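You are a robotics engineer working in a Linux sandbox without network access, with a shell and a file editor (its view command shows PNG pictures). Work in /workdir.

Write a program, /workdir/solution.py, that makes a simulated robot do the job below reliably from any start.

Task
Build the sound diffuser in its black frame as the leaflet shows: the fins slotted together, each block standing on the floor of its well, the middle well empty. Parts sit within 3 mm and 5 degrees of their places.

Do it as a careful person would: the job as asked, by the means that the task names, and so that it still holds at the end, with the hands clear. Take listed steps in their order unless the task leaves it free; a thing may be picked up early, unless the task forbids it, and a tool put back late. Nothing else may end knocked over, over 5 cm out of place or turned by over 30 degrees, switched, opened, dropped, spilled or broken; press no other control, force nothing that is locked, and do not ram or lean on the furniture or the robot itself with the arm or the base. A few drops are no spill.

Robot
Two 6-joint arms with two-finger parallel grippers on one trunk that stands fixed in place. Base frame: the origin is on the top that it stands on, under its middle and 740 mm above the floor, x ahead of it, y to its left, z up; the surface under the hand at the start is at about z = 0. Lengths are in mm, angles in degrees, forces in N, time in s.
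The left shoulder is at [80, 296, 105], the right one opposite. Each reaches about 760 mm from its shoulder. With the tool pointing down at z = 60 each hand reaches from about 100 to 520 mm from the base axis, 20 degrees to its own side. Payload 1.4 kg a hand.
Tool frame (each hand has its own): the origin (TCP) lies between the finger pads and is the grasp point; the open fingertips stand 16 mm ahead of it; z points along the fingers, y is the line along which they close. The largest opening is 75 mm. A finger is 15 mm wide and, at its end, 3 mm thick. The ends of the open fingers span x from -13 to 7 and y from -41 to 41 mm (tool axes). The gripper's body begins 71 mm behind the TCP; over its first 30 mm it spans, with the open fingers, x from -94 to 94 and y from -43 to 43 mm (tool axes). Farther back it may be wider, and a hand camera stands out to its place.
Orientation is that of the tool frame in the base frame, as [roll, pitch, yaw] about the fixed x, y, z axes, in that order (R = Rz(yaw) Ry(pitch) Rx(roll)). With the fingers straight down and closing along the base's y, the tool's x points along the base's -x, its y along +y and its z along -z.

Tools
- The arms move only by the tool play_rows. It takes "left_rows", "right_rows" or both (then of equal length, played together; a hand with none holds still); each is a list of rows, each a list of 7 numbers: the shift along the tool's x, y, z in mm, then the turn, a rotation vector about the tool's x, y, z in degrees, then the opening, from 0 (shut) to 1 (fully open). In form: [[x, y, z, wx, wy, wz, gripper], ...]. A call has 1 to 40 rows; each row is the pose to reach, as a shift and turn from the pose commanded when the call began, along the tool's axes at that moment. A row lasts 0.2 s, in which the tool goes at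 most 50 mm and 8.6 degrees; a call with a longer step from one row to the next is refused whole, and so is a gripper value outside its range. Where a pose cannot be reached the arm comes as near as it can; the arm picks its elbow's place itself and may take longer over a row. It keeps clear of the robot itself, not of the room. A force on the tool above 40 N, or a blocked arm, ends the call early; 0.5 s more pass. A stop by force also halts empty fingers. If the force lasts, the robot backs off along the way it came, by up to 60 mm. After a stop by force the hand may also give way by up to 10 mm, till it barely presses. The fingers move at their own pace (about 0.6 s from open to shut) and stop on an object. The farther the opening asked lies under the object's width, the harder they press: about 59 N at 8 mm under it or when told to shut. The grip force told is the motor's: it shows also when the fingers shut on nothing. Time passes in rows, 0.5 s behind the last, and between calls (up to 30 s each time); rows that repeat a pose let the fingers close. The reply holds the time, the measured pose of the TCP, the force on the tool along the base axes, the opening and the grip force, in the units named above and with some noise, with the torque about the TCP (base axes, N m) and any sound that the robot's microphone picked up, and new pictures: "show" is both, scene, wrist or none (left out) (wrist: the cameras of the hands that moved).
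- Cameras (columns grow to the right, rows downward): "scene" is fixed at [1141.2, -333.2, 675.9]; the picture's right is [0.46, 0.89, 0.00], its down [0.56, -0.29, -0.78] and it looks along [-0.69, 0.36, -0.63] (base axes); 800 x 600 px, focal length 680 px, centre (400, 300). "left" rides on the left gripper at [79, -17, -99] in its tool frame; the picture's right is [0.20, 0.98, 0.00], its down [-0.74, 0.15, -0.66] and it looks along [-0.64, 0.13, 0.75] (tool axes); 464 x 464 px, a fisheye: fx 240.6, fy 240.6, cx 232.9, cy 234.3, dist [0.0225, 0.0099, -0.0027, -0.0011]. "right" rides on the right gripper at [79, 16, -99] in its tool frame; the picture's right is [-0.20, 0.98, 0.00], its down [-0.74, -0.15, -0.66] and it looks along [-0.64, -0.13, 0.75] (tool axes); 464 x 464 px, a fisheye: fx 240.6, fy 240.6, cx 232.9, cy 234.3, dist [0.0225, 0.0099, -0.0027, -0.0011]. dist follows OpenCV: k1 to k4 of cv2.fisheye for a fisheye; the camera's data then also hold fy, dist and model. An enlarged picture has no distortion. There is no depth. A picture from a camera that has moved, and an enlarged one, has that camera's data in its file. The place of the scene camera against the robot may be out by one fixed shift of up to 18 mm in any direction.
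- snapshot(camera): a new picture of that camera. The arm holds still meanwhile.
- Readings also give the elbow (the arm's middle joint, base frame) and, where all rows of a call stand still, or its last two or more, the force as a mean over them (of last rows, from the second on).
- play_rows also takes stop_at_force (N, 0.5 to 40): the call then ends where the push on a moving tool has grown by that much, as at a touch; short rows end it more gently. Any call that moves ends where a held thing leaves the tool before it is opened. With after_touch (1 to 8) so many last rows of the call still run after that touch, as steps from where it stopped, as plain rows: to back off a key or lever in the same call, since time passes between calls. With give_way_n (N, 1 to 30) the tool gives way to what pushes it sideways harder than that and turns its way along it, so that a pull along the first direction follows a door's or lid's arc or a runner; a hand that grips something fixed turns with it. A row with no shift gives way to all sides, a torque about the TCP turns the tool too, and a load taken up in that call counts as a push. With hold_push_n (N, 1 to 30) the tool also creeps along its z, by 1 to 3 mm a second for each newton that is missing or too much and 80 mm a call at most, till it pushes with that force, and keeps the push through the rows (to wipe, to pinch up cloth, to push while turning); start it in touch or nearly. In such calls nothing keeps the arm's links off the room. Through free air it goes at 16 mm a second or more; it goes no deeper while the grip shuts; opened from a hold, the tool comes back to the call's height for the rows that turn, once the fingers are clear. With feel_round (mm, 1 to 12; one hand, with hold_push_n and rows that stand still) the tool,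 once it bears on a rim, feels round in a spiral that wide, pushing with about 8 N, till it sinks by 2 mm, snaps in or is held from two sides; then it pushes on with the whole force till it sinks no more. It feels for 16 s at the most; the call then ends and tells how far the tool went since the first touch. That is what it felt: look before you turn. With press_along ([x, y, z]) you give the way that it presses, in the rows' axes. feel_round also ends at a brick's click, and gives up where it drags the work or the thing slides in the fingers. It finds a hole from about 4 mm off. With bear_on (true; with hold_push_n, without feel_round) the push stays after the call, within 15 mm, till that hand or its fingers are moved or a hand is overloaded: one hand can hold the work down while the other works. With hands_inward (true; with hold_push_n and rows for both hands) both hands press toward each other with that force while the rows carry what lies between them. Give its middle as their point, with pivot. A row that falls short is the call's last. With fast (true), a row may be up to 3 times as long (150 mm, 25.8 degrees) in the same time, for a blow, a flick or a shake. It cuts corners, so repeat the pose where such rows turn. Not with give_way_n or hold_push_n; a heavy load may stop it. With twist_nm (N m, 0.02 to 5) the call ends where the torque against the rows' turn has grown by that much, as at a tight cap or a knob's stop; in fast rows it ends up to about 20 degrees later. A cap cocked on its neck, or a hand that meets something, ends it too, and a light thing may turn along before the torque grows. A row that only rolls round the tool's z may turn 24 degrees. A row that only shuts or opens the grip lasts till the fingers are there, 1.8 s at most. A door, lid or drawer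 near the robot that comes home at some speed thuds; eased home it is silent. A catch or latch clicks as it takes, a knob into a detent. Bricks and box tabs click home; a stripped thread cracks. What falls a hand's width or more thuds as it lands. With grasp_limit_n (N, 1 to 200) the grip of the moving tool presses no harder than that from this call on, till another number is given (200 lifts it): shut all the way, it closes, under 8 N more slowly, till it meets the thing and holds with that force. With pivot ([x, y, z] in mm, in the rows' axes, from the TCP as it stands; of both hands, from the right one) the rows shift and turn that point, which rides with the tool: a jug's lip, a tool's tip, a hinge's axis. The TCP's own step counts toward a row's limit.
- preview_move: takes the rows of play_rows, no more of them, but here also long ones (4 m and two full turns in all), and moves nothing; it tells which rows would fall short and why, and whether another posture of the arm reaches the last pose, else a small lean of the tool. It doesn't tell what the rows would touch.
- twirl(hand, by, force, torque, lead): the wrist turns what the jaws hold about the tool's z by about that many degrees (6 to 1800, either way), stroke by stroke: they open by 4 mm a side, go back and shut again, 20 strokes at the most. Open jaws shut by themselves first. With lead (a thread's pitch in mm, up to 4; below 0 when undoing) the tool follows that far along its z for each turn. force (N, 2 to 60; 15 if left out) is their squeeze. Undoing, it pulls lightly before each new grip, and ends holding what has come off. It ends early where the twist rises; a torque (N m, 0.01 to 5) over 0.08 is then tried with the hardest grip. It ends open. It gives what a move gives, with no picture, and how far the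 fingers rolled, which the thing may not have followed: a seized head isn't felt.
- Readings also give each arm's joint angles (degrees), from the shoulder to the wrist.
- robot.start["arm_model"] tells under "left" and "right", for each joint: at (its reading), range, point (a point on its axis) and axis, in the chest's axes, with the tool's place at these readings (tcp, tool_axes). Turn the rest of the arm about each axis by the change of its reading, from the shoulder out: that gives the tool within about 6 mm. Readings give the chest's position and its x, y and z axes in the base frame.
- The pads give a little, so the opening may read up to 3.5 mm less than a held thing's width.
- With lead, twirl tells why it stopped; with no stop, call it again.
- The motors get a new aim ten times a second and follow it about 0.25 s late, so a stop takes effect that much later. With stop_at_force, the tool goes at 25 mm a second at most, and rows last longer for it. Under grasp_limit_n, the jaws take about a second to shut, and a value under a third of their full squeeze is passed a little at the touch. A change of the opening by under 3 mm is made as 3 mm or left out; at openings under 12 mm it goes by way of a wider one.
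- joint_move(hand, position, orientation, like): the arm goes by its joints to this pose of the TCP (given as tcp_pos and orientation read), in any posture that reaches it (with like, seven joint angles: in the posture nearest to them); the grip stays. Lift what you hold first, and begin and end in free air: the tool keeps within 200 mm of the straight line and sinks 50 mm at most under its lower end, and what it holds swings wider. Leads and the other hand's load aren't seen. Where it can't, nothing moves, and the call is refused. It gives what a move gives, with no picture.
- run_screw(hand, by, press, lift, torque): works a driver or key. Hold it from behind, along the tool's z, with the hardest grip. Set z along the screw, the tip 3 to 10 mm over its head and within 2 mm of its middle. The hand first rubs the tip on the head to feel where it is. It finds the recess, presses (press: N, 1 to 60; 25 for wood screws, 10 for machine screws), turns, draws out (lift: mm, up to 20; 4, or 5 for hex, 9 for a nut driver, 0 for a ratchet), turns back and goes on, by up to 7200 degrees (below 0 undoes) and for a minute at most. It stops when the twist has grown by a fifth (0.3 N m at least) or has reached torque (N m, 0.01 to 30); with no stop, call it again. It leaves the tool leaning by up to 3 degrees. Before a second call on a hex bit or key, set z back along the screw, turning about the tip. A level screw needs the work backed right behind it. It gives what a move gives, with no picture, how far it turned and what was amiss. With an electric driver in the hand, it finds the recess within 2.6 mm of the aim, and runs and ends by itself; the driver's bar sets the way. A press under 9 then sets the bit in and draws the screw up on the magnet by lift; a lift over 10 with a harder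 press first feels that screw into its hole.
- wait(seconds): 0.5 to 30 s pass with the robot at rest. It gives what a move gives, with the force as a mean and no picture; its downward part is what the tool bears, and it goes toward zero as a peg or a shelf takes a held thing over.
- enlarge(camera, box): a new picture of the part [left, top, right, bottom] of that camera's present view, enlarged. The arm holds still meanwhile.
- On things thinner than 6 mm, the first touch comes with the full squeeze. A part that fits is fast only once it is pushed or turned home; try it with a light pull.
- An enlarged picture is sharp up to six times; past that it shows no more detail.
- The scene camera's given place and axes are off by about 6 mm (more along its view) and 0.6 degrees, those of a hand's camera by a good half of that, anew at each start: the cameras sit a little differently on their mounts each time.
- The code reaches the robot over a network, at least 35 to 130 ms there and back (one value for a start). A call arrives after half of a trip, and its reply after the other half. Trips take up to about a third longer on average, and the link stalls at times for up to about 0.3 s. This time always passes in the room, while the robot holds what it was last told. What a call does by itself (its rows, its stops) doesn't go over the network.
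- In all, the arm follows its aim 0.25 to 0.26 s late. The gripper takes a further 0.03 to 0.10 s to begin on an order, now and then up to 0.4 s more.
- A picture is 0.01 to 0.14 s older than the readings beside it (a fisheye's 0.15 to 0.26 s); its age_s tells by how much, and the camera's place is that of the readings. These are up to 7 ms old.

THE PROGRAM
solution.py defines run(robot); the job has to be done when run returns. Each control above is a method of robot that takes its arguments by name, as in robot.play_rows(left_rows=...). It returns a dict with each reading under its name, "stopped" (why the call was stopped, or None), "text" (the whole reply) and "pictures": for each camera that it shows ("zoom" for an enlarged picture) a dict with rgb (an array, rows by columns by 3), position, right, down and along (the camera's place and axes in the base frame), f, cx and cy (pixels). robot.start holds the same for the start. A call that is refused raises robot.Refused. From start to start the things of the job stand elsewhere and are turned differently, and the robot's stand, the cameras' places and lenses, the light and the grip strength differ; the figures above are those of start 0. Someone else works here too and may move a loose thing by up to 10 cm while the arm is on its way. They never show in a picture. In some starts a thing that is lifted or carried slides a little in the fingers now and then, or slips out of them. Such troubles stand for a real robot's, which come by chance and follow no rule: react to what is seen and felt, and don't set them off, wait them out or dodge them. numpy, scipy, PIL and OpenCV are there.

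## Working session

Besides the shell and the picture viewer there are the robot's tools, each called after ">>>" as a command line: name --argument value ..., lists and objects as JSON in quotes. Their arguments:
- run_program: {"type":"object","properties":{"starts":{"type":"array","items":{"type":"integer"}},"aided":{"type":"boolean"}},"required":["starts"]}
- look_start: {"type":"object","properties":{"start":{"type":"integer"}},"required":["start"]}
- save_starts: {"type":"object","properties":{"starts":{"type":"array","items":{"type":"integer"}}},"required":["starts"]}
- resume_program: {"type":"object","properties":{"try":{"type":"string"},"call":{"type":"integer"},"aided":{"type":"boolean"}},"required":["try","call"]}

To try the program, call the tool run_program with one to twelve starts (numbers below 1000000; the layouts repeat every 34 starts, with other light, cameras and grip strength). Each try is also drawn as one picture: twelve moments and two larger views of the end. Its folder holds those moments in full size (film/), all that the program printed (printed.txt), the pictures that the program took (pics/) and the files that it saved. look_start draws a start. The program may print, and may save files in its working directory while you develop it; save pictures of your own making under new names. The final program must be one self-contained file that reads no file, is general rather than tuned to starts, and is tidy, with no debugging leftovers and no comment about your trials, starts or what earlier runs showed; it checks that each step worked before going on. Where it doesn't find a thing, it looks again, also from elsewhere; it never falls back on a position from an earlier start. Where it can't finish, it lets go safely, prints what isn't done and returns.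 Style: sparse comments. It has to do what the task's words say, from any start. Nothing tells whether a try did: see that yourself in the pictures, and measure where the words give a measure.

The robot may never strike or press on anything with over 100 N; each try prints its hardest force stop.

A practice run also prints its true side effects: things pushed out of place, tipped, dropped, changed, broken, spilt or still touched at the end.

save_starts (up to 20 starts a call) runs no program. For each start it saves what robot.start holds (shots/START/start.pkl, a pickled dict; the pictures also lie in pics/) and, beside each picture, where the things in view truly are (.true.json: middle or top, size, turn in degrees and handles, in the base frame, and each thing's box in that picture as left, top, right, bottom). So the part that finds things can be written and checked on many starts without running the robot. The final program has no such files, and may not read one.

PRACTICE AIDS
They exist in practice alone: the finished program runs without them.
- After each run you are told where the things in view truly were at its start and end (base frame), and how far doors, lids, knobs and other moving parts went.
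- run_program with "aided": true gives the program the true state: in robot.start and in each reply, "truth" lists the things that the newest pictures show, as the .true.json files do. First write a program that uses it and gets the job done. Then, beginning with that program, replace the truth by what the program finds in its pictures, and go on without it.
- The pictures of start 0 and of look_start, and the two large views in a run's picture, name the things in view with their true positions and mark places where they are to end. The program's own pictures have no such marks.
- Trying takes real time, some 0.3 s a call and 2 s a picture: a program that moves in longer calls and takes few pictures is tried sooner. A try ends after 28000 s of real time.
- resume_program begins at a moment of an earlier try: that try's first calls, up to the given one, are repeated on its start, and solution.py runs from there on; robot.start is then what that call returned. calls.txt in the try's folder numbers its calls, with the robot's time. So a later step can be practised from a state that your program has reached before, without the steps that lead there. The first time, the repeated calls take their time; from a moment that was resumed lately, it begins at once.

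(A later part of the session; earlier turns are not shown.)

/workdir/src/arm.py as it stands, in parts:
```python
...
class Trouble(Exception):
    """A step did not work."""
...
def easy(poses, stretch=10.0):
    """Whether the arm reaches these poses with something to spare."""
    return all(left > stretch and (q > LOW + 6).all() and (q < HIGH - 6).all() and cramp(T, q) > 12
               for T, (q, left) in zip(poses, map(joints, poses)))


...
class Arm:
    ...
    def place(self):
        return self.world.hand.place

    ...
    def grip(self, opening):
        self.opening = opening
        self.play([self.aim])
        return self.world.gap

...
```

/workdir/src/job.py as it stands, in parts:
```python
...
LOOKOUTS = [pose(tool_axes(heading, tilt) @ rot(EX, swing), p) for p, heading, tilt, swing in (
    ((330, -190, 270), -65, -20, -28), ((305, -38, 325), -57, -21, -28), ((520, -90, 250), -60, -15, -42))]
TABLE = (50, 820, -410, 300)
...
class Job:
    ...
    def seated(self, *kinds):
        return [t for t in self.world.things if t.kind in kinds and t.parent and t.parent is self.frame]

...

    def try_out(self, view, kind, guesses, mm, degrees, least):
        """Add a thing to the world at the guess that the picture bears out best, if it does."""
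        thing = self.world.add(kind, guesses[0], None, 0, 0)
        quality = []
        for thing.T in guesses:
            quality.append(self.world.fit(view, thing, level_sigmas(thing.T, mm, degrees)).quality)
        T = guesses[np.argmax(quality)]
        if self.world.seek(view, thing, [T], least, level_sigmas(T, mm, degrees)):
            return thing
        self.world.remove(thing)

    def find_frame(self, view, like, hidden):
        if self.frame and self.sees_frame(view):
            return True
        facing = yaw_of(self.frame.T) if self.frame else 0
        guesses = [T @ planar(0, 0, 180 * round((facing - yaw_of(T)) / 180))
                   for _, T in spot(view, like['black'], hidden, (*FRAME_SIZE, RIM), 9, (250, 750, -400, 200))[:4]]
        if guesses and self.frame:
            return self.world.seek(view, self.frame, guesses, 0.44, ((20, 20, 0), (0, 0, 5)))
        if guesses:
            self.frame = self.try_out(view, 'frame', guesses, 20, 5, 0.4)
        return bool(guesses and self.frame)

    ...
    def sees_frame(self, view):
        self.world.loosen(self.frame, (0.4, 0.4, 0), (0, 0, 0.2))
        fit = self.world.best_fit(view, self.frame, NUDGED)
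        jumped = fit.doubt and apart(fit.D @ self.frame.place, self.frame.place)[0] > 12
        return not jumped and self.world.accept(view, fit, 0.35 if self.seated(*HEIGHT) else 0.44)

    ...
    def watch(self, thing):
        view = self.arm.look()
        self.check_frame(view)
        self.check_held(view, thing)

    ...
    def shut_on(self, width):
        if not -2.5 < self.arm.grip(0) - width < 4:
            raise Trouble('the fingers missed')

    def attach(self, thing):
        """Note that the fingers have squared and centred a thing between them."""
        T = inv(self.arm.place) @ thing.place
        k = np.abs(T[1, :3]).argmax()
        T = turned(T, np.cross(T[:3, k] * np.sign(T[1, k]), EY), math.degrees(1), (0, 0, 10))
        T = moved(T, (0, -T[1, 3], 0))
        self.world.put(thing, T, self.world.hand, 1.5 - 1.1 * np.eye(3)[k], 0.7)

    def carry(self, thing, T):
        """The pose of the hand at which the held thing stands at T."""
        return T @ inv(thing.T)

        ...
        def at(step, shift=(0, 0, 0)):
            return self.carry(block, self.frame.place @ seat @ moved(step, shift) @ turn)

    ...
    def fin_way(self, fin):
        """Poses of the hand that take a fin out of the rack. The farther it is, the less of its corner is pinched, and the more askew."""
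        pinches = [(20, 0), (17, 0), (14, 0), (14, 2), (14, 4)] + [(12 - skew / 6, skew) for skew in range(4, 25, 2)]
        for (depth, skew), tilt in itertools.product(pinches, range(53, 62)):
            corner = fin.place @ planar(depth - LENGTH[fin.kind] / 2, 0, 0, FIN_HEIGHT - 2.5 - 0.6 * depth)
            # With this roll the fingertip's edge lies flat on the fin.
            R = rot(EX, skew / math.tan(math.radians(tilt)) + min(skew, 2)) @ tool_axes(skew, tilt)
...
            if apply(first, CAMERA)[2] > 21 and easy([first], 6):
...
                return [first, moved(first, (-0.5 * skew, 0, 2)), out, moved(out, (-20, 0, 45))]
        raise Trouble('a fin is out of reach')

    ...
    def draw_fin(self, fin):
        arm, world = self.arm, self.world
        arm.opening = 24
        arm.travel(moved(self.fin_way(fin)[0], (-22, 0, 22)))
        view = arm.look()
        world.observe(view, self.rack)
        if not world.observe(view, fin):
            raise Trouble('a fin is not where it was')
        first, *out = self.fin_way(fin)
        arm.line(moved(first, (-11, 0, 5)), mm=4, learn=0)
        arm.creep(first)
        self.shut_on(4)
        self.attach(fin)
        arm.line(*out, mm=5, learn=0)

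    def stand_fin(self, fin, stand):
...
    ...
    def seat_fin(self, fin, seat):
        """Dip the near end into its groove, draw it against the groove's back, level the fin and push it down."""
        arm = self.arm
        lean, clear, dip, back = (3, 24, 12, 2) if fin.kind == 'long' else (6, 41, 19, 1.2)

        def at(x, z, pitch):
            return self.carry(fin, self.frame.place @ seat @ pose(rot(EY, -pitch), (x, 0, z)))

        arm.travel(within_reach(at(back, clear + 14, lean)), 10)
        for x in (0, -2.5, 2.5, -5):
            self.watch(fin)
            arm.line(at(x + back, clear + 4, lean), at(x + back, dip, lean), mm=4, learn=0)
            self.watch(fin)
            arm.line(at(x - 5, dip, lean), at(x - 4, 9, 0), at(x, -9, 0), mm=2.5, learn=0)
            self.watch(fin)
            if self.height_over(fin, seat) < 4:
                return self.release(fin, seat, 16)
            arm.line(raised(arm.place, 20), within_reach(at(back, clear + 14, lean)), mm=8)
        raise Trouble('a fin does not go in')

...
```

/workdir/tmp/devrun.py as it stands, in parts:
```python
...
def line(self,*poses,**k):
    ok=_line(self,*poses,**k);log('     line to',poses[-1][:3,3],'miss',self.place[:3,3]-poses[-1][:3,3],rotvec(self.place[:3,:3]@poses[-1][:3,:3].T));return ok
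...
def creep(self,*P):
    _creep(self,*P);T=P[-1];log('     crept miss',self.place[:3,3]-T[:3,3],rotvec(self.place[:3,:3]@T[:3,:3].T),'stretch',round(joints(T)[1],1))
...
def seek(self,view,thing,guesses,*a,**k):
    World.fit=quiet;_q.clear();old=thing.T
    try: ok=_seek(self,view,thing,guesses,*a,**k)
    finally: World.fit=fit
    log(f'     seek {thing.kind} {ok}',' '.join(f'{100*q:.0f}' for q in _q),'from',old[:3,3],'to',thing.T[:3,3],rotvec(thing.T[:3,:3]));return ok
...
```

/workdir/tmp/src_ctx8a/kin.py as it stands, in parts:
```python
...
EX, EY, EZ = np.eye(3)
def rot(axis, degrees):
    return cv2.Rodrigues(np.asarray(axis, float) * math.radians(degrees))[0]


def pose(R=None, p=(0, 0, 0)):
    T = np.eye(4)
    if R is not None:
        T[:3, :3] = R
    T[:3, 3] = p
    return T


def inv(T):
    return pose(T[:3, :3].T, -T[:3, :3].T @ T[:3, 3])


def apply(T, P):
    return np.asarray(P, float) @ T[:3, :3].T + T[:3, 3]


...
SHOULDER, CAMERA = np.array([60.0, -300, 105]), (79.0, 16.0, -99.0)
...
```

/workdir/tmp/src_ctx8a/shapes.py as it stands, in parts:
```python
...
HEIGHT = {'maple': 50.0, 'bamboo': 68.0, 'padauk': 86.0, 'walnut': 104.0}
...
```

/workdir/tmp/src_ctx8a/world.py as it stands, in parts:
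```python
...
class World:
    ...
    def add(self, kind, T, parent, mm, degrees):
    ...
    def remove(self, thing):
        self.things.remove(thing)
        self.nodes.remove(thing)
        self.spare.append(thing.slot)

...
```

```bash
cd /workdir && python - <<'EOF'
def sub(path, old, new):
    s=open(path).read(); assert s.count(old)==1,(path,old,s.count(old)); open(path,'w').write(s.replace(old,new))
J='src/job.py'
sub(J,"0.35 if self.seated(*HEIGHT) else 0.44)","0.34)")
sub(J,"guesses, 0.44, ((20, 20, 0), (0, 0, 5)))","guesses, 0.4, ((20, 20, 0), (0, 0, 5)))")
sub(J,"for skew in range(4, 25, 2)]","for skew in range(4, 27, 2)]")
sub(J,"itertools.product(pinches, range(53, 62))","itertools.product(pinches, np.arange(52, 61, 0.5))")
sub(J,"if apply(first, CAMERA)[2] > 21 and easy([first], 6):","if apply(first, CAMERA)[2] > 20.5 and easy([first], 7 - skew / 5):")
sub(J,"""        arm.creep(first)
        self.shut_on(4)
        self.attach(fin)
""","""        arm.creep(first)
        arm.grip(0)
        self.attach(fin)
        if world.gap < 1.5:
            raise Trouble('the fingers missed a fin')
""")
sub(J,"""        def at(x, z, pitch):
            return self.carry(fin, self.frame.place @ seat @ pose(rot(EY, -pitch), (x, 0, z)))
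""","""        def at(x, z, pitch, y=0):
            return self.carry(fin, self.frame.place @ seat @ pose(rot(EY, -pitch), (x, y, z)))
""")
sub(J,"""            self.watch(fin)
            arm.line(at(x - 5, dip, lean),""","""            self.watch(fin)
            _, off, z = apply(inv(self.frame.place @ seat), fin.place[:3, 3])
            if z > dip + 2.5:
                arm.line(*(at(x + back, dip, lean, y) for y in (off, -4 * np.sign(off), 0)), mm=1.5, learn=0)
                self.watch(fin)
            arm.line(at(x - 5, dip, lean),""")
sub(J,"""    ((330, -190, 270), -65, -20, -28), ((305, -38, 325), -57, -21, -28), ((520, -90, 250), -60, -15, -42))]""",
"""    ((330, -190, 270), -65, -20, -28), ((305, -38, 325), -57, -21, -28), ((520, -90, 250), -60, -15, -42),
    ((440, -300, 300), -90, -10, -40), ((240, 20, 250), -30, -25, -20))]""")
s=open(J).read()
i=s.index('    def try_out(self');j=s.index('    def find_frame(self')
s=s[:i]+'''    def try_out(self, view, kind, guesses, least, doubt, parent=None):
        """Add a thing to the world at the guess that the picture bears out best, if it does."""
        if guesses:
            thing = self.world.add(kind, guesses[0], parent, 0, 0)
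            if self.world.seek(view, thing, guesses, least, doubt):
                return thing
            self.world.remove(thing)

'''+s[j:]
s=s.replace("self.try_out(view, 'frame', guesses, 20, 5, 0.4)","self.try_out(view, 'frame', guesses, 0.4, ((20, 20, 0), (0, 0, 5)))")
open(J,'w').write(s)
EOF
grep -n "level_sigmas\|try_out" src/job.py
```

```text
43:def level_sigmas(T, mm, degrees):
91:    def try_out(self, view, kind, guesses, least, doubt, parent=None):
108:            self.frame = self.try_out(view, 'frame', guesses, 0.4, ((20, 20, 0), (0, 0, 5)))
135:            if not (guesses and self.try_out(view, kind, guesses[:10], 5, 8, 0.47)):
223:        self.world.leave(thing, left, *level_sigmas(T, 1.5, 1.5))
252:        if not self.world.observe(arm.look(), block, 0.5, level_sigmas(block.place, 8, 8)):
```

```bash
cd /workdir && wc -l src/*.py && cat src/job.py
```

```text
  201 src/arm.py
   63 src/find.py
  544 src/job.py
   86 src/kin.py
   86 src/shapes.py
   55 src/space.py
  229 src/view.py
  220 src/world.py
 1484 total
PATTERN = [['padauk', 'maple', 'walnut', 'bamboo', 'padauk'],
           ['bamboo', 'walnut', None, 'padauk', 'maple'],
           ['walnut', 'maple', 'bamboo', 'maple', 'walnut']]
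SEATS = ([('long', planar(0, y * PITCH, 0, FLOOR)) for y in (0.5, -0.5)] +
         [('short', planar(x * PITCH, 0, 90, FLOOR)) for x in (1.5, 0.5, -0.5, -1.5)] +
         [(kind, planar((c - 2) * PITCH, (1 - r) * PITCH, 0, FLOOR))
          for kind in HEIGHT for c in range(4, -1, -1) for r in range(3) if PATTERN[r][c] == kind])
LOOKOUTS = [pose(tool_axes(heading, tilt) @ rot(EX, swing), p) for p, heading, tilt, swing in (
    ((330, -190, 270), -65, -20, -28), ((305, -38, 325), -57, -21, -28), ((520, -90, 250), -60, -15, -42),
    ((440, -300, 300), -90, -10, -40), ((240, 20, 250), -30, -25, -20))]
TABLE = (50, 820, -410, 300)
# Seen from the rack: where the frame is out of the hand's way, and where a fin is stood for a new grip.
ASIDE, STAND = planar(-280, -200, -12), planar(-275, -325, -8)
GRIP_DEPTH = {'maple': 13.0, 'bamboo': 15.0, 'padauk': 15.0, 'walnut': 22.0}
NUDGED = (8, 8, 0), (0, 0, 8)
QUARTERS = [planar(0, 0, 90 * k) for k in range(4)]
NOTHING = np.zeros((0, 4))


def choose(options):
    for option in options:
        return option
    raise Trouble('a place is out of reach')


def upright(T, z=0.0):
    return planar(*T[:2, 3], yaw_of(T), z)


def raised(T, z):
    return moved(T, (0, 0, z))


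def radius_of(T):
    return math.dist(T[:2, 3], SHOULDER[:2])


def lying(kind):
    """The pose of a block that lies along x, its middle over the origin."""
    return pose(rot(EY, 90), (-HEIGHT[kind] / 2, 0, BLOCK / 2))


def level_sigmas(T, mm, degrees):
    """Sigmas, along its own axes, of a thing that may shift and turn on a level surface."""
    up = np.rint(np.abs(T[2, :3]))
    return mm * (1 - up), degrees * up


def hold(tilt, x, low):
    """A grip in a thing's own frame: the fingertips stand at x and reach down to the height low."""
    R = tool_axes(0, tilt)
    tips = np.array([(-5, 0, 16), (6, 0, 16)]) @ R.T
    return pose(R, (x - (R @ (-1, 0, 10))[0], 0, low - tips[:, 2].min()))


def middle_hold(tilt):
    """A grip on a fin that keeps the fingers inside its middle well."""
    return hold(tilt, (tilt - 19) / 7, FIN_HEIGHT - 14)


def block_hold(kind, tilt):
    return hold(tilt, 0, HEIGHT[kind] - GRIP_DEPTH[kind])


class Job:
    def __init__(self, robot):
        start = robot.start
        reading, pic = read_pose(start), start['pictures']['right']
        self.world = World(reading, inv(reading) @ View(pic).T)
        self.world.observe(self.world.view(pic), self.world.hand)
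        self.arm = Arm(robot, self.world)
        self.frame = self.rack = self.home = None

    def loose(self, *kinds):
        return [t for t in self.world.things if t.kind in kinds and t.parent in (None, self.rack)]

    def seated(self, *kinds):
        return [t for t in self.world.things if t.kind in kinds and t.parent and t.parent is self.frame]

    def others(self, *things):
        return [t for t in self.world.things if not any(t.rides_on(thing) for thing in things)]

    def missing(self, kind):
        return sum(k == kind for k, _ in SEATS) - sum(t.kind == kind for t in self.world.things)

    def empty_seats(self):
        return [(kind, seat) for kind, seat in SEATS if all(apart(t.T, seat)[0] > 15 for t in self.seated(kind))]

    # Looking

    def try_out(self, view, kind, guesses, least, doubt, parent=None):
        """Add a thing to the world at the guess that the picture bears out best, if it does."""
        if guesses:
            thing = self.world.add(kind, guesses[0], parent, 0, 0)
            if self.world.seek(view, thing, guesses, least, doubt):
                return thing
            self.world.remove(thing)

    def find_frame(self, view, like, hidden):
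        if self.frame and self.sees_frame(view):
            return True
        facing = yaw_of(self.frame.T) if self.frame else 0
        guesses = [T @ planar(0, 0, 180 * round((facing - yaw_of(T)) / 180))
                   for _, T in spot(view, like['black'], hidden, (*FRAME_SIZE, RIM), 9, (250, 750, -400, 200))[:4]]
        if guesses and self.frame:
            return self.world.seek(view, self.frame, guesses, 0.4, ((20, 20, 0), (0, 0, 5)))
        if guesses:
            self.frame = self.try_out(view, 'frame', guesses, 0.4, ((20, 20, 0), (0, 0, 5)))
        return bool(guesses and self.frame)

    def find_rack(self, view, like, hidden):
        for _, T in spot(view, like['fin'], hidden, (110, 215, 30), 9, (600, 900, -300, 200))[:1]:
            self.rack = self.world.add('rack', T @ planar(0, 0, -180 * round(yaw_of(T) / 180)), None, 0, 0)
            for y in RACK_SLOTS:
                self.world.add('short', planar(0, y, 0, RACK_FLOOR), self.rack, (1, 0.3, 0), 0)
            self.world.seek(view, self.rack, [self.rack.T], 0.2, ((10, 10, 0), (0, 0, 5)))

    def sort_fins(self, view):
        """Tell the long fins in the rack from the short ones by their overhang."""
        like = likeness(view)['fin']
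        overhang = [(x, 0, z) for x in (-95, -88, -81, -74) for z in (12, 20, 28)]
        for fin in sorted(self.loose(*LENGTH), key=lambda f: -lookup(view, like, apply(f.place, overhang)).mean())[:2]:
            fin.kind = 'long'
        self.world.observe(view, self.rack)

    def find_blocks(self, view, like, hidden, kind):
        height = HEIGHT[kind]
        spots = spot(view, like[kind], hidden, (BLOCK, BLOCK, height), 3.5, TABLE)
        if self.home is not None:
            spots += [(score, T @ lying(kind)) for score, T in spot(view, like[kind], hidden, (height, BLOCK, BLOCK), 3.5, TABLE)]
        spots.sort(key=lambda s: -s[0])
        middle = np.array([(0, 0, height / 2, 0)])
        while self.missing(kind):
            guesses = [T for score, T in spots if score > 0.52 and room([T], middle, self.world.things, False) > 12]
            if not (guesses and self.try_out(view, kind, guesses[:10], 5, 8, 0.47)):
                break

    def survey(self):
        """Look over the table from several places and find everything anew."""
        arm, world = self.arm, self.world
        arm.lift(max(200 - arm.place[2, 3], 20))
        arm.anchor()
        stale, frame_seen = self.loose(*HEIGHT), False
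        for goal in LOOKOUTS:
            if room([goal], arm.outline(), self.others(world.hand)) < 15:
                continue
            arm.travel(goal)
            while stale:
                world.remove(stale.pop())
            view = arm.look()
            if not arm.load:
                world.observe(view, world.hand)
            like, hidden = likeness(view), covered(view, world.bodies([arm.load] if arm.load else []))
            frame_seen |= self.find_frame(view, like, hidden)
            for thing in self.loose('rack', *HEIGHT):
                world.observe(view, thing, 0.3)
            if not self.rack:
                self.find_rack(view, like, hidden)
            if not self.loose('leaflet'):
                score, T = spot_leaflet(view, like['paper'])
                if score > 0.55:
                    world.add('leaflet', T, None, 0, 0)
            for kind in filter(self.missing, HEIGHT):
                self.find_blocks(view, like, hidden, kind)
        if not (frame_seen and self.rack):
            raise Trouble('the frame or the rack is not to be seen')
        if self.home is None:
            self.sort_fins(view)
            self.home = self.frame.place

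    def sees_frame(self, view):
        self.world.loosen(self.frame, (0.4, 0.4, 0), (0, 0, 0.2))
        fit = self.world.best_fit(view, self.frame, NUDGED)
        jumped = fit.doubt and apart(fit.D @ self.frame.place, self.frame.place)[0] > 12
        return not jumped and self.world.accept(view, fit, 0.34)

    def check_frame(self, view):
        if not self.sees_frame(view):
            raise Trouble('the frame is not where it was')

    def check_held(self, view, thing):
        across = np.rint(np.abs(thing.T[1, :3]))
        if not self.world.observe(view, thing, 0.25, ((5, 5, 8) * (1 - across), 8 * across), 0.12):
            raise Trouble(f'a {thing.kind} part is not seen in the fingers')

    def watch(self, thing):
        view = self.arm.look()
        self.check_frame(view)
        self.check_held(view, thing)

    def height_over(self, thing, seat):
        """How far the higher end of a part stands above its seat."""
        half = LENGTH.get(thing.kind, 0) / 2
        return apply(inv(self.frame.place @ seat) @ thing.place, [(-half, 0, 0), (half, 0, 0)])[:, 2].max()

    # Holding

    def shut_on(self, width):
        if not -2.5 < self.arm.grip(0) - width < 4:
            raise Trouble('the fingers missed')

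    def attach(self, thing):
        """Note that the fingers have squared and centred a thing between them."""
        T = inv(self.arm.place) @ thing.place
        k = np.abs(T[1, :3]).argmax()
        T = turned(T, np.cross(T[:3, k] * np.sign(T[1, k]), EY), math.degrees(1), (0, 0, 10))
        T = moved(T, (0, -T[1, 3], 0))
        self.world.put(thing, T, self.world.hand, 1.5 - 1.1 * np.eye(3)[k], 0.7)

    def carry(self, thing, T):
        """The pose of the hand at which the held thing stands at T."""
        return T @ inv(thing.T)

    def set_down(self, thing, T, opening):
        arm = self.arm
        goal = self.carry(thing, T)
        arm.line(raised(goal, 15), raised(goal, -2), mm=5, learn=0)
        if arm.place[2, 3] > goal[2, 3] + 14:
            arm.lift(30)
            raise Trouble('something is in the way')
        left = moved(T, (thing.place - T)[:3, 3] * (1, 1, 0))
        arm.grip(opening)
        self.world.leave(thing, left, *level_sigmas(T, 1.5, 1.5))

    # Blocks

    def block_grips(self, block, poses, gap, wanted):
        """For each tilt, the cost and the turn of the best grip with which a block goes through these poses."""
        flips = np.eye(4), pose(rot(EX, 180), (0, 0, HEIGHT[block.kind]))
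        others, best = self.others(block), {}
        for tilt, flip, quarter in itertools.product(range(0, 135, 5), flips, QUARTERS):
            way = [T @ flip @ quarter @ block_hold(block.kind, tilt) for T in poses]
            T, top = way[-1], (poses[-1] @ flip)[2, 2]
            if top > -0.5 and abs(T[2, 1]) < 0.5 and T[2, 2] < -0.3 and easy(way):
                clear = room(rise(T, T[2, 3] + 110, 22), hand_points(gap), others)
                q, stretch = joints(T)
                cost = abs(q[5]) / 8 + abs(q[4] - 90) / 3 + 5 * max(wanted - clear, 0) + max(30 - stretch, 0) / 2
                if clear > 0 and cost < best.get(tilt, (math.inf,))[0]:
                    best[tilt] = cost, flip @ quarter
        return best

    def pick_grips(self, block):
        return self.block_grips(block, [raised(block.place, 30), block.place], 56, 8)

    def take_block(self, block, picks, places):
        """Lift a block with the best grip that also serves where it goes. Gives the turn that it will have there."""
        arm = self.arm
        tilt = min(picks.keys() & places.keys(), key=lambda t: picks[t][0] + places[t][0] + abs(t - 10) / 2)
        grip = picks[tilt][1] @ block_hold(block.kind, tilt)
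        arm.opening = 58
        arm.travel(within_reach(raised(block.place @ grip, 40)))
        if not self.world.observe(arm.look(), block, 0.5, level_sigmas(block.place, 8, 8)):
            raise Trouble(f'a {block.kind} block is not where it was')
        arm.line(raised(block.place @ grip, 22), block.place @ grip, mm=8)
        self.shut_on(BLOCK)
        self.attach(block)
        arm.lift(25)
        return places[tilt][1] @ inv(picks[tilt][1])

    def free_spots(self, block, cloud, laid):
        """Places for a block on the table, outside that cloud, the roomiest first."""
        others, body = self.others(block), balls(shell(block.kind))
        spots = [planar(x, y, math.degrees(math.atan2(y - SHOULDER[1], x - SHOULDER[0]))) @ laid
                 for x in range(150, 700, 15) for y in np.arange((self.rack.place @ STAND)[1, 3], 150, 15)]

        def merit(T):
            free = min(room([T], body, others, False), room([np.eye(4)], cloud, [Thing(block.kind, T)], False) + 20)
            return min(free, 45) - abs(radius_of(T) - 300) / 40

        return sorted((T for T in spots if 200 < radius_of(T) < 570), key=merit, reverse=True)[:60:4]

    def put_block(self, block, T):
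        self.arm.travel(self.carry(block, raised(T, 25)), 24)
        self.check_held(self.arm.look(), block)
        self.set_down(block, T, 52)
        self.arm.lift(35)

    def set_aside(self, block, cloud=NOTHING):
        """Stand a block at a free place. One that lies and can't be stood up at once is laid where it can."""
        picks = self.pick_grips(block)
        for laid in (np.eye(4), QUARTERS[1] @ lying(block.kind)) if picks else ():
            for T in self.free_spots(block, cloud, laid):
                places = self.block_grips(block, [raised(T, 25), T], 52, 6)
                if picks.keys() & places.keys():
                    self.put_block(block, T @ self.take_block(block, picks, places))
                    return True
        return False

    def way_in(self, seat):
        """Poses of a block, seen from its seat: leaning, it dips into the well, slides against the fins there and is righted."""
        def beside(d):
            return max([HEIGHT[t.kind] for t in self.seated(*HEIGHT) if math.dist(t.T[:3, 3], seat[:3, 3] + PITCH * d) < 15] + [44])

        inner = np.r_[np.abs(seat[:2, 3]) < (1.5 * PITCH, 0.5 * PITCH), False]
        side = np.where(inner, [1 if beside(e) < beside(-e) else -1 for e in (EX, EY, EZ)], -np.sign(seat[:3, 3])) * (1, 1, 0)
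        hover = max(map(beside, (EX, -EX, EY, -EY))) + 12
        steps = ((0, -4, hover, 0), (0, -4, 42, 7), (-3.5, -4, 38, 7), (-3.5, -4, 27, 7), (5.5, 5, 27, 7), (4, 4, 22, 1.5),
                 (1, 1, 12, 0), (0, 0, -8, 0))
        return [moved(turned(np.eye(4), np.cross(EZ, side * inner), lean, side * BLOCK / 2), side * np.where(inner, a, b) + z * EZ)
                for a, b, z, lean in steps]

    def seat_block(self, block, seat, turn):
        arm, way = self.arm, self.way_in(seat)

        def at(step, shift=(0, 0, 0)):
            return self.carry(block, self.frame.place @ seat @ moved(step, shift) @ turn)

        arm.travel(within_reach(raised(at(way[0]), 15)), 28)
        for shift, yaw in (((0, 0, 0), 0), ((1.5, 1.5, -2), 1.5), ((-1.5, -1.5, -2), -1.5)):
            self.watch(block)
            arm.line(at(way[0], (0, 0, -6)), at(way[1]), mm=6, learn=0)
            self.watch(block)
            arm.line(*(at(planar(0, 0, yaw) @ step, shift) for step in way[2:]), mm=2.5, learn=0)
            self.watch(block)
            if self.height_over(block, seat) < 6:
                return self.release(block, seat, 46)
            arm.line(raised(arm.place, 15), at(way[0]), mm=8)
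        raise Trouble(f'a {block.kind} block does not go in')

    def release(self, part, seat, opening):
        self.arm.line(self.arm.place, learn=0)
        self.arm.grip(opening)
        self.world.put(part, seat, self.frame, 0.3, 0.3)
        self.arm.lift(40)

    def fill_well(self, kind, seat):
        blocks = sorted(self.loose(kind), key=lambda b: radius_of(b.place))
        way = [self.frame.place @ seat @ step for step in self.way_in(seat)[:-1] + [np.eye(4)]]
        places = self.block_grips(blocks[0], way, 44, 3)
        for block in blocks:
            picks = self.pick_grips(block)
            if picks.keys() & places.keys():
                return self.seat_block(block, seat, self.take_block(block, picks, places))
        if self.frame_astray():
            return self.move_frame(self.rack.place @ ASIDE)
        around = sorted(self.loose(*HEIGHT), key=lambda b: apart(b.place, blocks[0].place)[0])
        if not any(map(self.set_aside, around[:4])):
            raise Trouble(f'a {kind} block is out of reach')

    # The frame

    def frame_astray(self):
        mm, degrees = apart(self.frame.place, self.rack.place @ ASIDE)
        return mm > 22 or degrees > 7

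    def handles(self):
        """Grips on the frame's wall or on a part in it, with what they hold and its width."""
        for tilt in range(10, 56, 5):
            yield planar(0, 6 - FRAME_SIZE[1] / 2) @ hold(tilt, 0, FLOOR + 5), self.frame, 12
            for fin in self.seated('long'):
                yield fin.T @ middle_hold(tilt), fin, 4
            for block, quarter in itertools.product(self.seated(*HEIGHT), QUARTERS):
                yield block.T @ quarter @ block_hold(block.kind, tilt), block, BLOCK

    def clear(self, cloud):
        """Move the blocks that stand in this cloud of balls."""
        cloud = cloud[cloud[:, 2] - cloud[:, 3] < HEIGHT['walnut'] + 15]
        for block in self.loose(*HEIGHT):
            if room([np.eye(4)], cloud, [block], False) < 8 and not self.set_aside(block, cloud):
                raise Trouble(f'a {block.kind} block is in the way')

    def move_frame(self, goal):
        arm, frame = self.arm, self.frame
        way = [frame.place] + between(frame.place, goal, 25, 6)
        grip, width = choose((grip, width) for grip, part, width in self.handles()
                             if easy([raised(T @ grip, z) for T in (frame.place, goal) for z in (0, 40)])
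                             and room([frame.place @ grip], hand_points(width + 14), [t for t in self.seated(*SHAPES) if t is not part]) > 3)
        self.clear(np.vstack([self.fin_space(), swept(way, balls(shell('frame'))), swept([T @ grip for T in way], hand_points(width))]))
        arm.opening = width + 18
        arm.travel(raised(frame.place @ grip, 40))
        self.check_frame(arm.look())
        arm.line(raised(frame.place @ grip, 20), frame.place @ grip, mm=8)
        self.shut_on(width)
        held, shift = inv(arm.place) @ frame.place, (goal - frame.place)[:3, 3]
        arm.line(moved(goal, 9 * shift / np.linalg.norm(shift) - EZ) @ inv(held), mm=8, learn=0)
        self.world.leave(frame, upright(arm.place @ held), (4, 4, 0), (0, 0, 4))
        arm.grip(width + 14)
        arm.lift(60)
        self.check_frame(arm.look())

    def push_home(self):
        """Push the finished diffuser toward its first place, with both fingertips on its wall."""
        arm, frame = self.arm, self.frame
        push = planar(0, -FRAME_SIZE[1] / 2 - 6, 90) @ hold(52, 0, 15)
        turn = np.clip(yaw_of(inv(frame.place) @ self.home), -10, 10)
        goal = planar(*self.home[:2, 3], yaw_of(frame.place) + turn) @ push
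        arm.opening = OPEN
        arm.travel(raised(frame.place @ planar(0, -25) @ push, 25))
        self.check_frame(arm.look())
        arm.line(frame.place @ planar(0, -12) @ push, frame.place @ push, goal, mm=8, learn=0)
        arm.line(moved(goal, 0.8 * (goal - arm.place)[:3, 3] * (1, 1, 0)), mm=8, learn=0)
        self.world.leave(frame, upright(arm.place @ inv(push)), (6, 6, 0), (0, 0, 5))
        arm.line(raised(frame.place @ planar(0, -30) @ push, 30), learn=0)
        self.check_frame(arm.look())

    # Fins

    def fin_way(self, fin):
        """Poses of the hand that take a fin out of the rack. The farther it is, the less of its corner is pinched, and the more askew."""
        pinches = [(20, 0), (17, 0), (14, 0), (14, 2), (14, 4)] + [(12 - skew / 6, skew) for skew in range(4, 27, 2)]
        for (depth, skew), tilt in itertools.product(pinches, np.arange(52, 61, 0.5)):
            corner = fin.place @ planar(depth - LENGTH[fin.kind] / 2, 0, 0, FIN_HEIGHT - 2.5 - 0.6 * depth)
            # With this roll the fingertip's edge lies flat on the fin.
            R = rot(EX, skew / math.tan(math.radians(tilt)) + min(skew, 2)) @ tool_axes(skew, tilt)
            first, square = (corner @ pose(S, -16 * S[:, 2]) for S in (R, tool_axes(0, tilt + skew / 6)))
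            if apply(first, CAMERA)[2] > 20.5 and easy([first], 7 - skew / 5):
                out = choose(T for T in (moved(square, (-back, 0, 14)) for back in range(8, 110, 3)) if easy([T], 12))
                return [first, moved(first, (-0.5 * skew, 0, 2)), out, moved(out, (-20, 0, 45))]
        raise Trouble('a fin is out of reach')

    def stand_space(self, kind, stand):
        poses = [stand @ hold(54, x - LENGTH[kind] / 2, 13) for x in (5, 35, 65)]
        return np.vstack([swept(poses, hand_points(24)), swept([stand], balls(shell(kind)) + (0, 0, 0, 20))])

    def fin_space(self):
        """Balls that fill the room which the hand needs till all fins are out of the rack."""
        clouds = [NOTHING]
        for fin in self.loose(*LENGTH):
            if fin.parent:
                poses = [moved(T, (-back, 0, 0)) for T in self.fin_way(fin)[:3] for back in (0, 22)]
                clouds += [swept(poses, hand_points(24)), self.stand_space(fin.kind, self.rack.place @ STAND)]
        return np.vstack(clouds)

    def draw_fin(self, fin):
        arm, world = self.arm, self.world
        arm.opening = 24
        arm.travel(moved(self.fin_way(fin)[0], (-22, 0, 22)))
        view = arm.look()
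        world.observe(view, self.rack)
        if not world.observe(view, fin):
            raise Trouble('a fin is not where it was')
        first, *out = self.fin_way(fin)
        arm.line(moved(first, (-11, 0, 5)), mm=4, learn=0)
        arm.creep(first)
        arm.grip(0)
        self.attach(fin)
        if world.gap < 1.5:
            raise Trouble('the fingers missed a fin')
        arm.line(*out, mm=5, learn=0)

    def stand_fin(self, fin, stand):
        """Set a fin down on its edge, far end first where the camera would else touch the table."""
        self.arm.travel(self.carry(fin, raised(stand, 35)), 24)
        low = max(23 - apply(self.carry(fin, stand), CAMERA)[2], 0)
        pitch = math.degrees(low / (LENGTH[fin.kind] + 110))
        self.set_down(fin, stand @ turned(np.eye(4), EY, pitch, (LENGTH[fin.kind] / 2, 0, 0)), 13)
        fin.T = upright(fin.T)

    def grip_middle(self, fin, seat):
        """Take a fin that stands on the table by its middle."""
        arm, world = self.arm, self.world
        grip = choose(g for g in map(middle_hold, range(10, 54, 2))
                      if easy([raised(T @ g, z) for T in (fin.place, self.frame.place @ seat) for z in (0, 55)], 7))
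        if arm.opening != 13:
            arm.opening = 30
            arm.travel(within_reach(raised(fin.place @ grip, 35)))
            if not world.observe(arm.look(), fin, 0.35, NUDGED):
                raise Trouble('a fin is not where it was')
        for _ in range(3):
            arm.line(moved(fin.place @ grip, (-15, 0, -4 if arm.opening == 13 else 16)), fin.place @ grip, mm=6)
            self.shut_on(4)
            self.attach(fin)
            view = arm.look()
            self.check_frame(view)
            if not world.seek(view, fin, [fin.T @ planar(x, 0) for x in range(-15, 16, 3)], 0.3, ((1, 0, 0), 0)):
                raise Trouble('a fin is not seen in the fingers')
            if abs((inv(fin.T) - grip)[0, 3]) < 4:
                return arm.lift(30)
            arm.grip(13)
            world.leave(fin, upright(fin.place), (1, 1, 0), (0, 0, 1))
        raise Trouble('the fingers miss the middle of a fin')

    def seat_fin(self, fin, seat):
        """Dip the near end into its groove, draw it against the groove's back, level the fin and push it down."""
        arm = self.arm
        lean, clear, dip, back = (3, 24, 12, 2) if fin.kind == 'long' else (6, 41, 19, 1.2)

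        def at(x, z, pitch, y=0):
            return self.carry(fin, self.frame.place @ seat @ pose(rot(EY, -pitch), (x, y, z)))

        arm.travel(within_reach(at(back, clear + 14, lean)), 10)
        for x in (0, -2.5, 2.5, -5):
            self.watch(fin)
            arm.line(at(x + back, clear + 4, lean), at(x + back, dip, lean), mm=4, learn=0)
            self.watch(fin)
            _, off, z = apply(inv(self.frame.place @ seat), fin.place[:3, 3])
            if z > dip + 2.5:
                arm.line(*(at(x + back, dip, lean, y) for y in (off, -4 * np.sign(off), 0)), mm=1.5, learn=0)
                self.watch(fin)
            arm.line(at(x - 5, dip, lean), at(x - 4, 9, 0), at(x, -9, 0), mm=2.5, learn=0)
            self.watch(fin)
            if self.height_over(fin, seat) < 4:
                return self.release(fin, seat, 16)
            arm.line(raised(arm.place, 20), within_reach(at(back, clear + 14, lean)), mm=8)
        raise Trouble('a fin does not go in')

    def fill_grooves(self, kind, seat):
        if self.frame_astray():
            self.move_frame(self.rack.place @ ASIDE)
        self.clear(self.fin_space())
        fin = min(self.loose(kind), key=lambda f: (f.parent is not None, f.place[1, 3]))
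        if fin.parent:
            self.draw_fin(fin)
            self.stand_fin(fin, self.rack.place @ STAND)
        self.grip_middle(fin, seat)
        self.seat_fin(fin, seat)

    # The whole job

    def put_down(self, thing):
        """Leave the held thing at a free place on the table."""
        arm, others = self.arm, self.others(thing)
        if thing.kind in LENGTH:
            drag = [Thing('frame', T) for T in between(self.frame.place, self.rack.place @ ASIDE, 25, 6)]
            stands = [self.rack.place @ moved(STAND, (x, y, 0)) for x in (0, -40, 40) for y in range(0, 320, 20)]
            self.stand_fin(thing, max((T for T in stands if easy([self.carry(thing, T)])), key=lambda T: min(
                room([np.eye(4)], self.stand_space(thing.kind, T), others + drag, False), 5)))
            arm.grip(24)
            return arm.lift(45)
        turns = [flip @ quarter for flip in (np.eye(4), pose(rot(EX, 180), (0, 0, HEIGHT[thing.kind]))) for quarter in QUARTERS]
        places = (T @ turn for laid in (np.eye(4), lying(thing.kind)) for T in self.free_spots(thing, NOTHING, laid) for turn in turns)
        self.put_block(thing, choose(T for T in places if easy([self.carry(thing, raised(T, z)) for z in (0, 25)])
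                                     and room([self.carry(thing, T)], hand_points(52), others) > 3))

    def recover(self):
        arm = self.arm
        if arm.load and arm.grip(0) < 1.5:
            self.world.remove(arm.load)
        if not arm.load:
            arm.grip(min(max(self.world.gap + 12, 24), OPEN))
        self.survey()
        if arm.load:
            self.put_down(arm.load)

    def work(self):
        while self.empty_seats():
            kind, seat = self.empty_seats()[0]
            if not self.loose(kind):
                raise Trouble(f'no {kind} part is to be seen')
            (self.fill_grooves if kind in LENGTH else self.fill_well)(kind, seat)
        for _ in range(3):
            if (inv(self.frame.place) @ self.home)[1, 3] > 20:
                self.push_home()
        self.arm.travel(LOOKOUTS[0])
```

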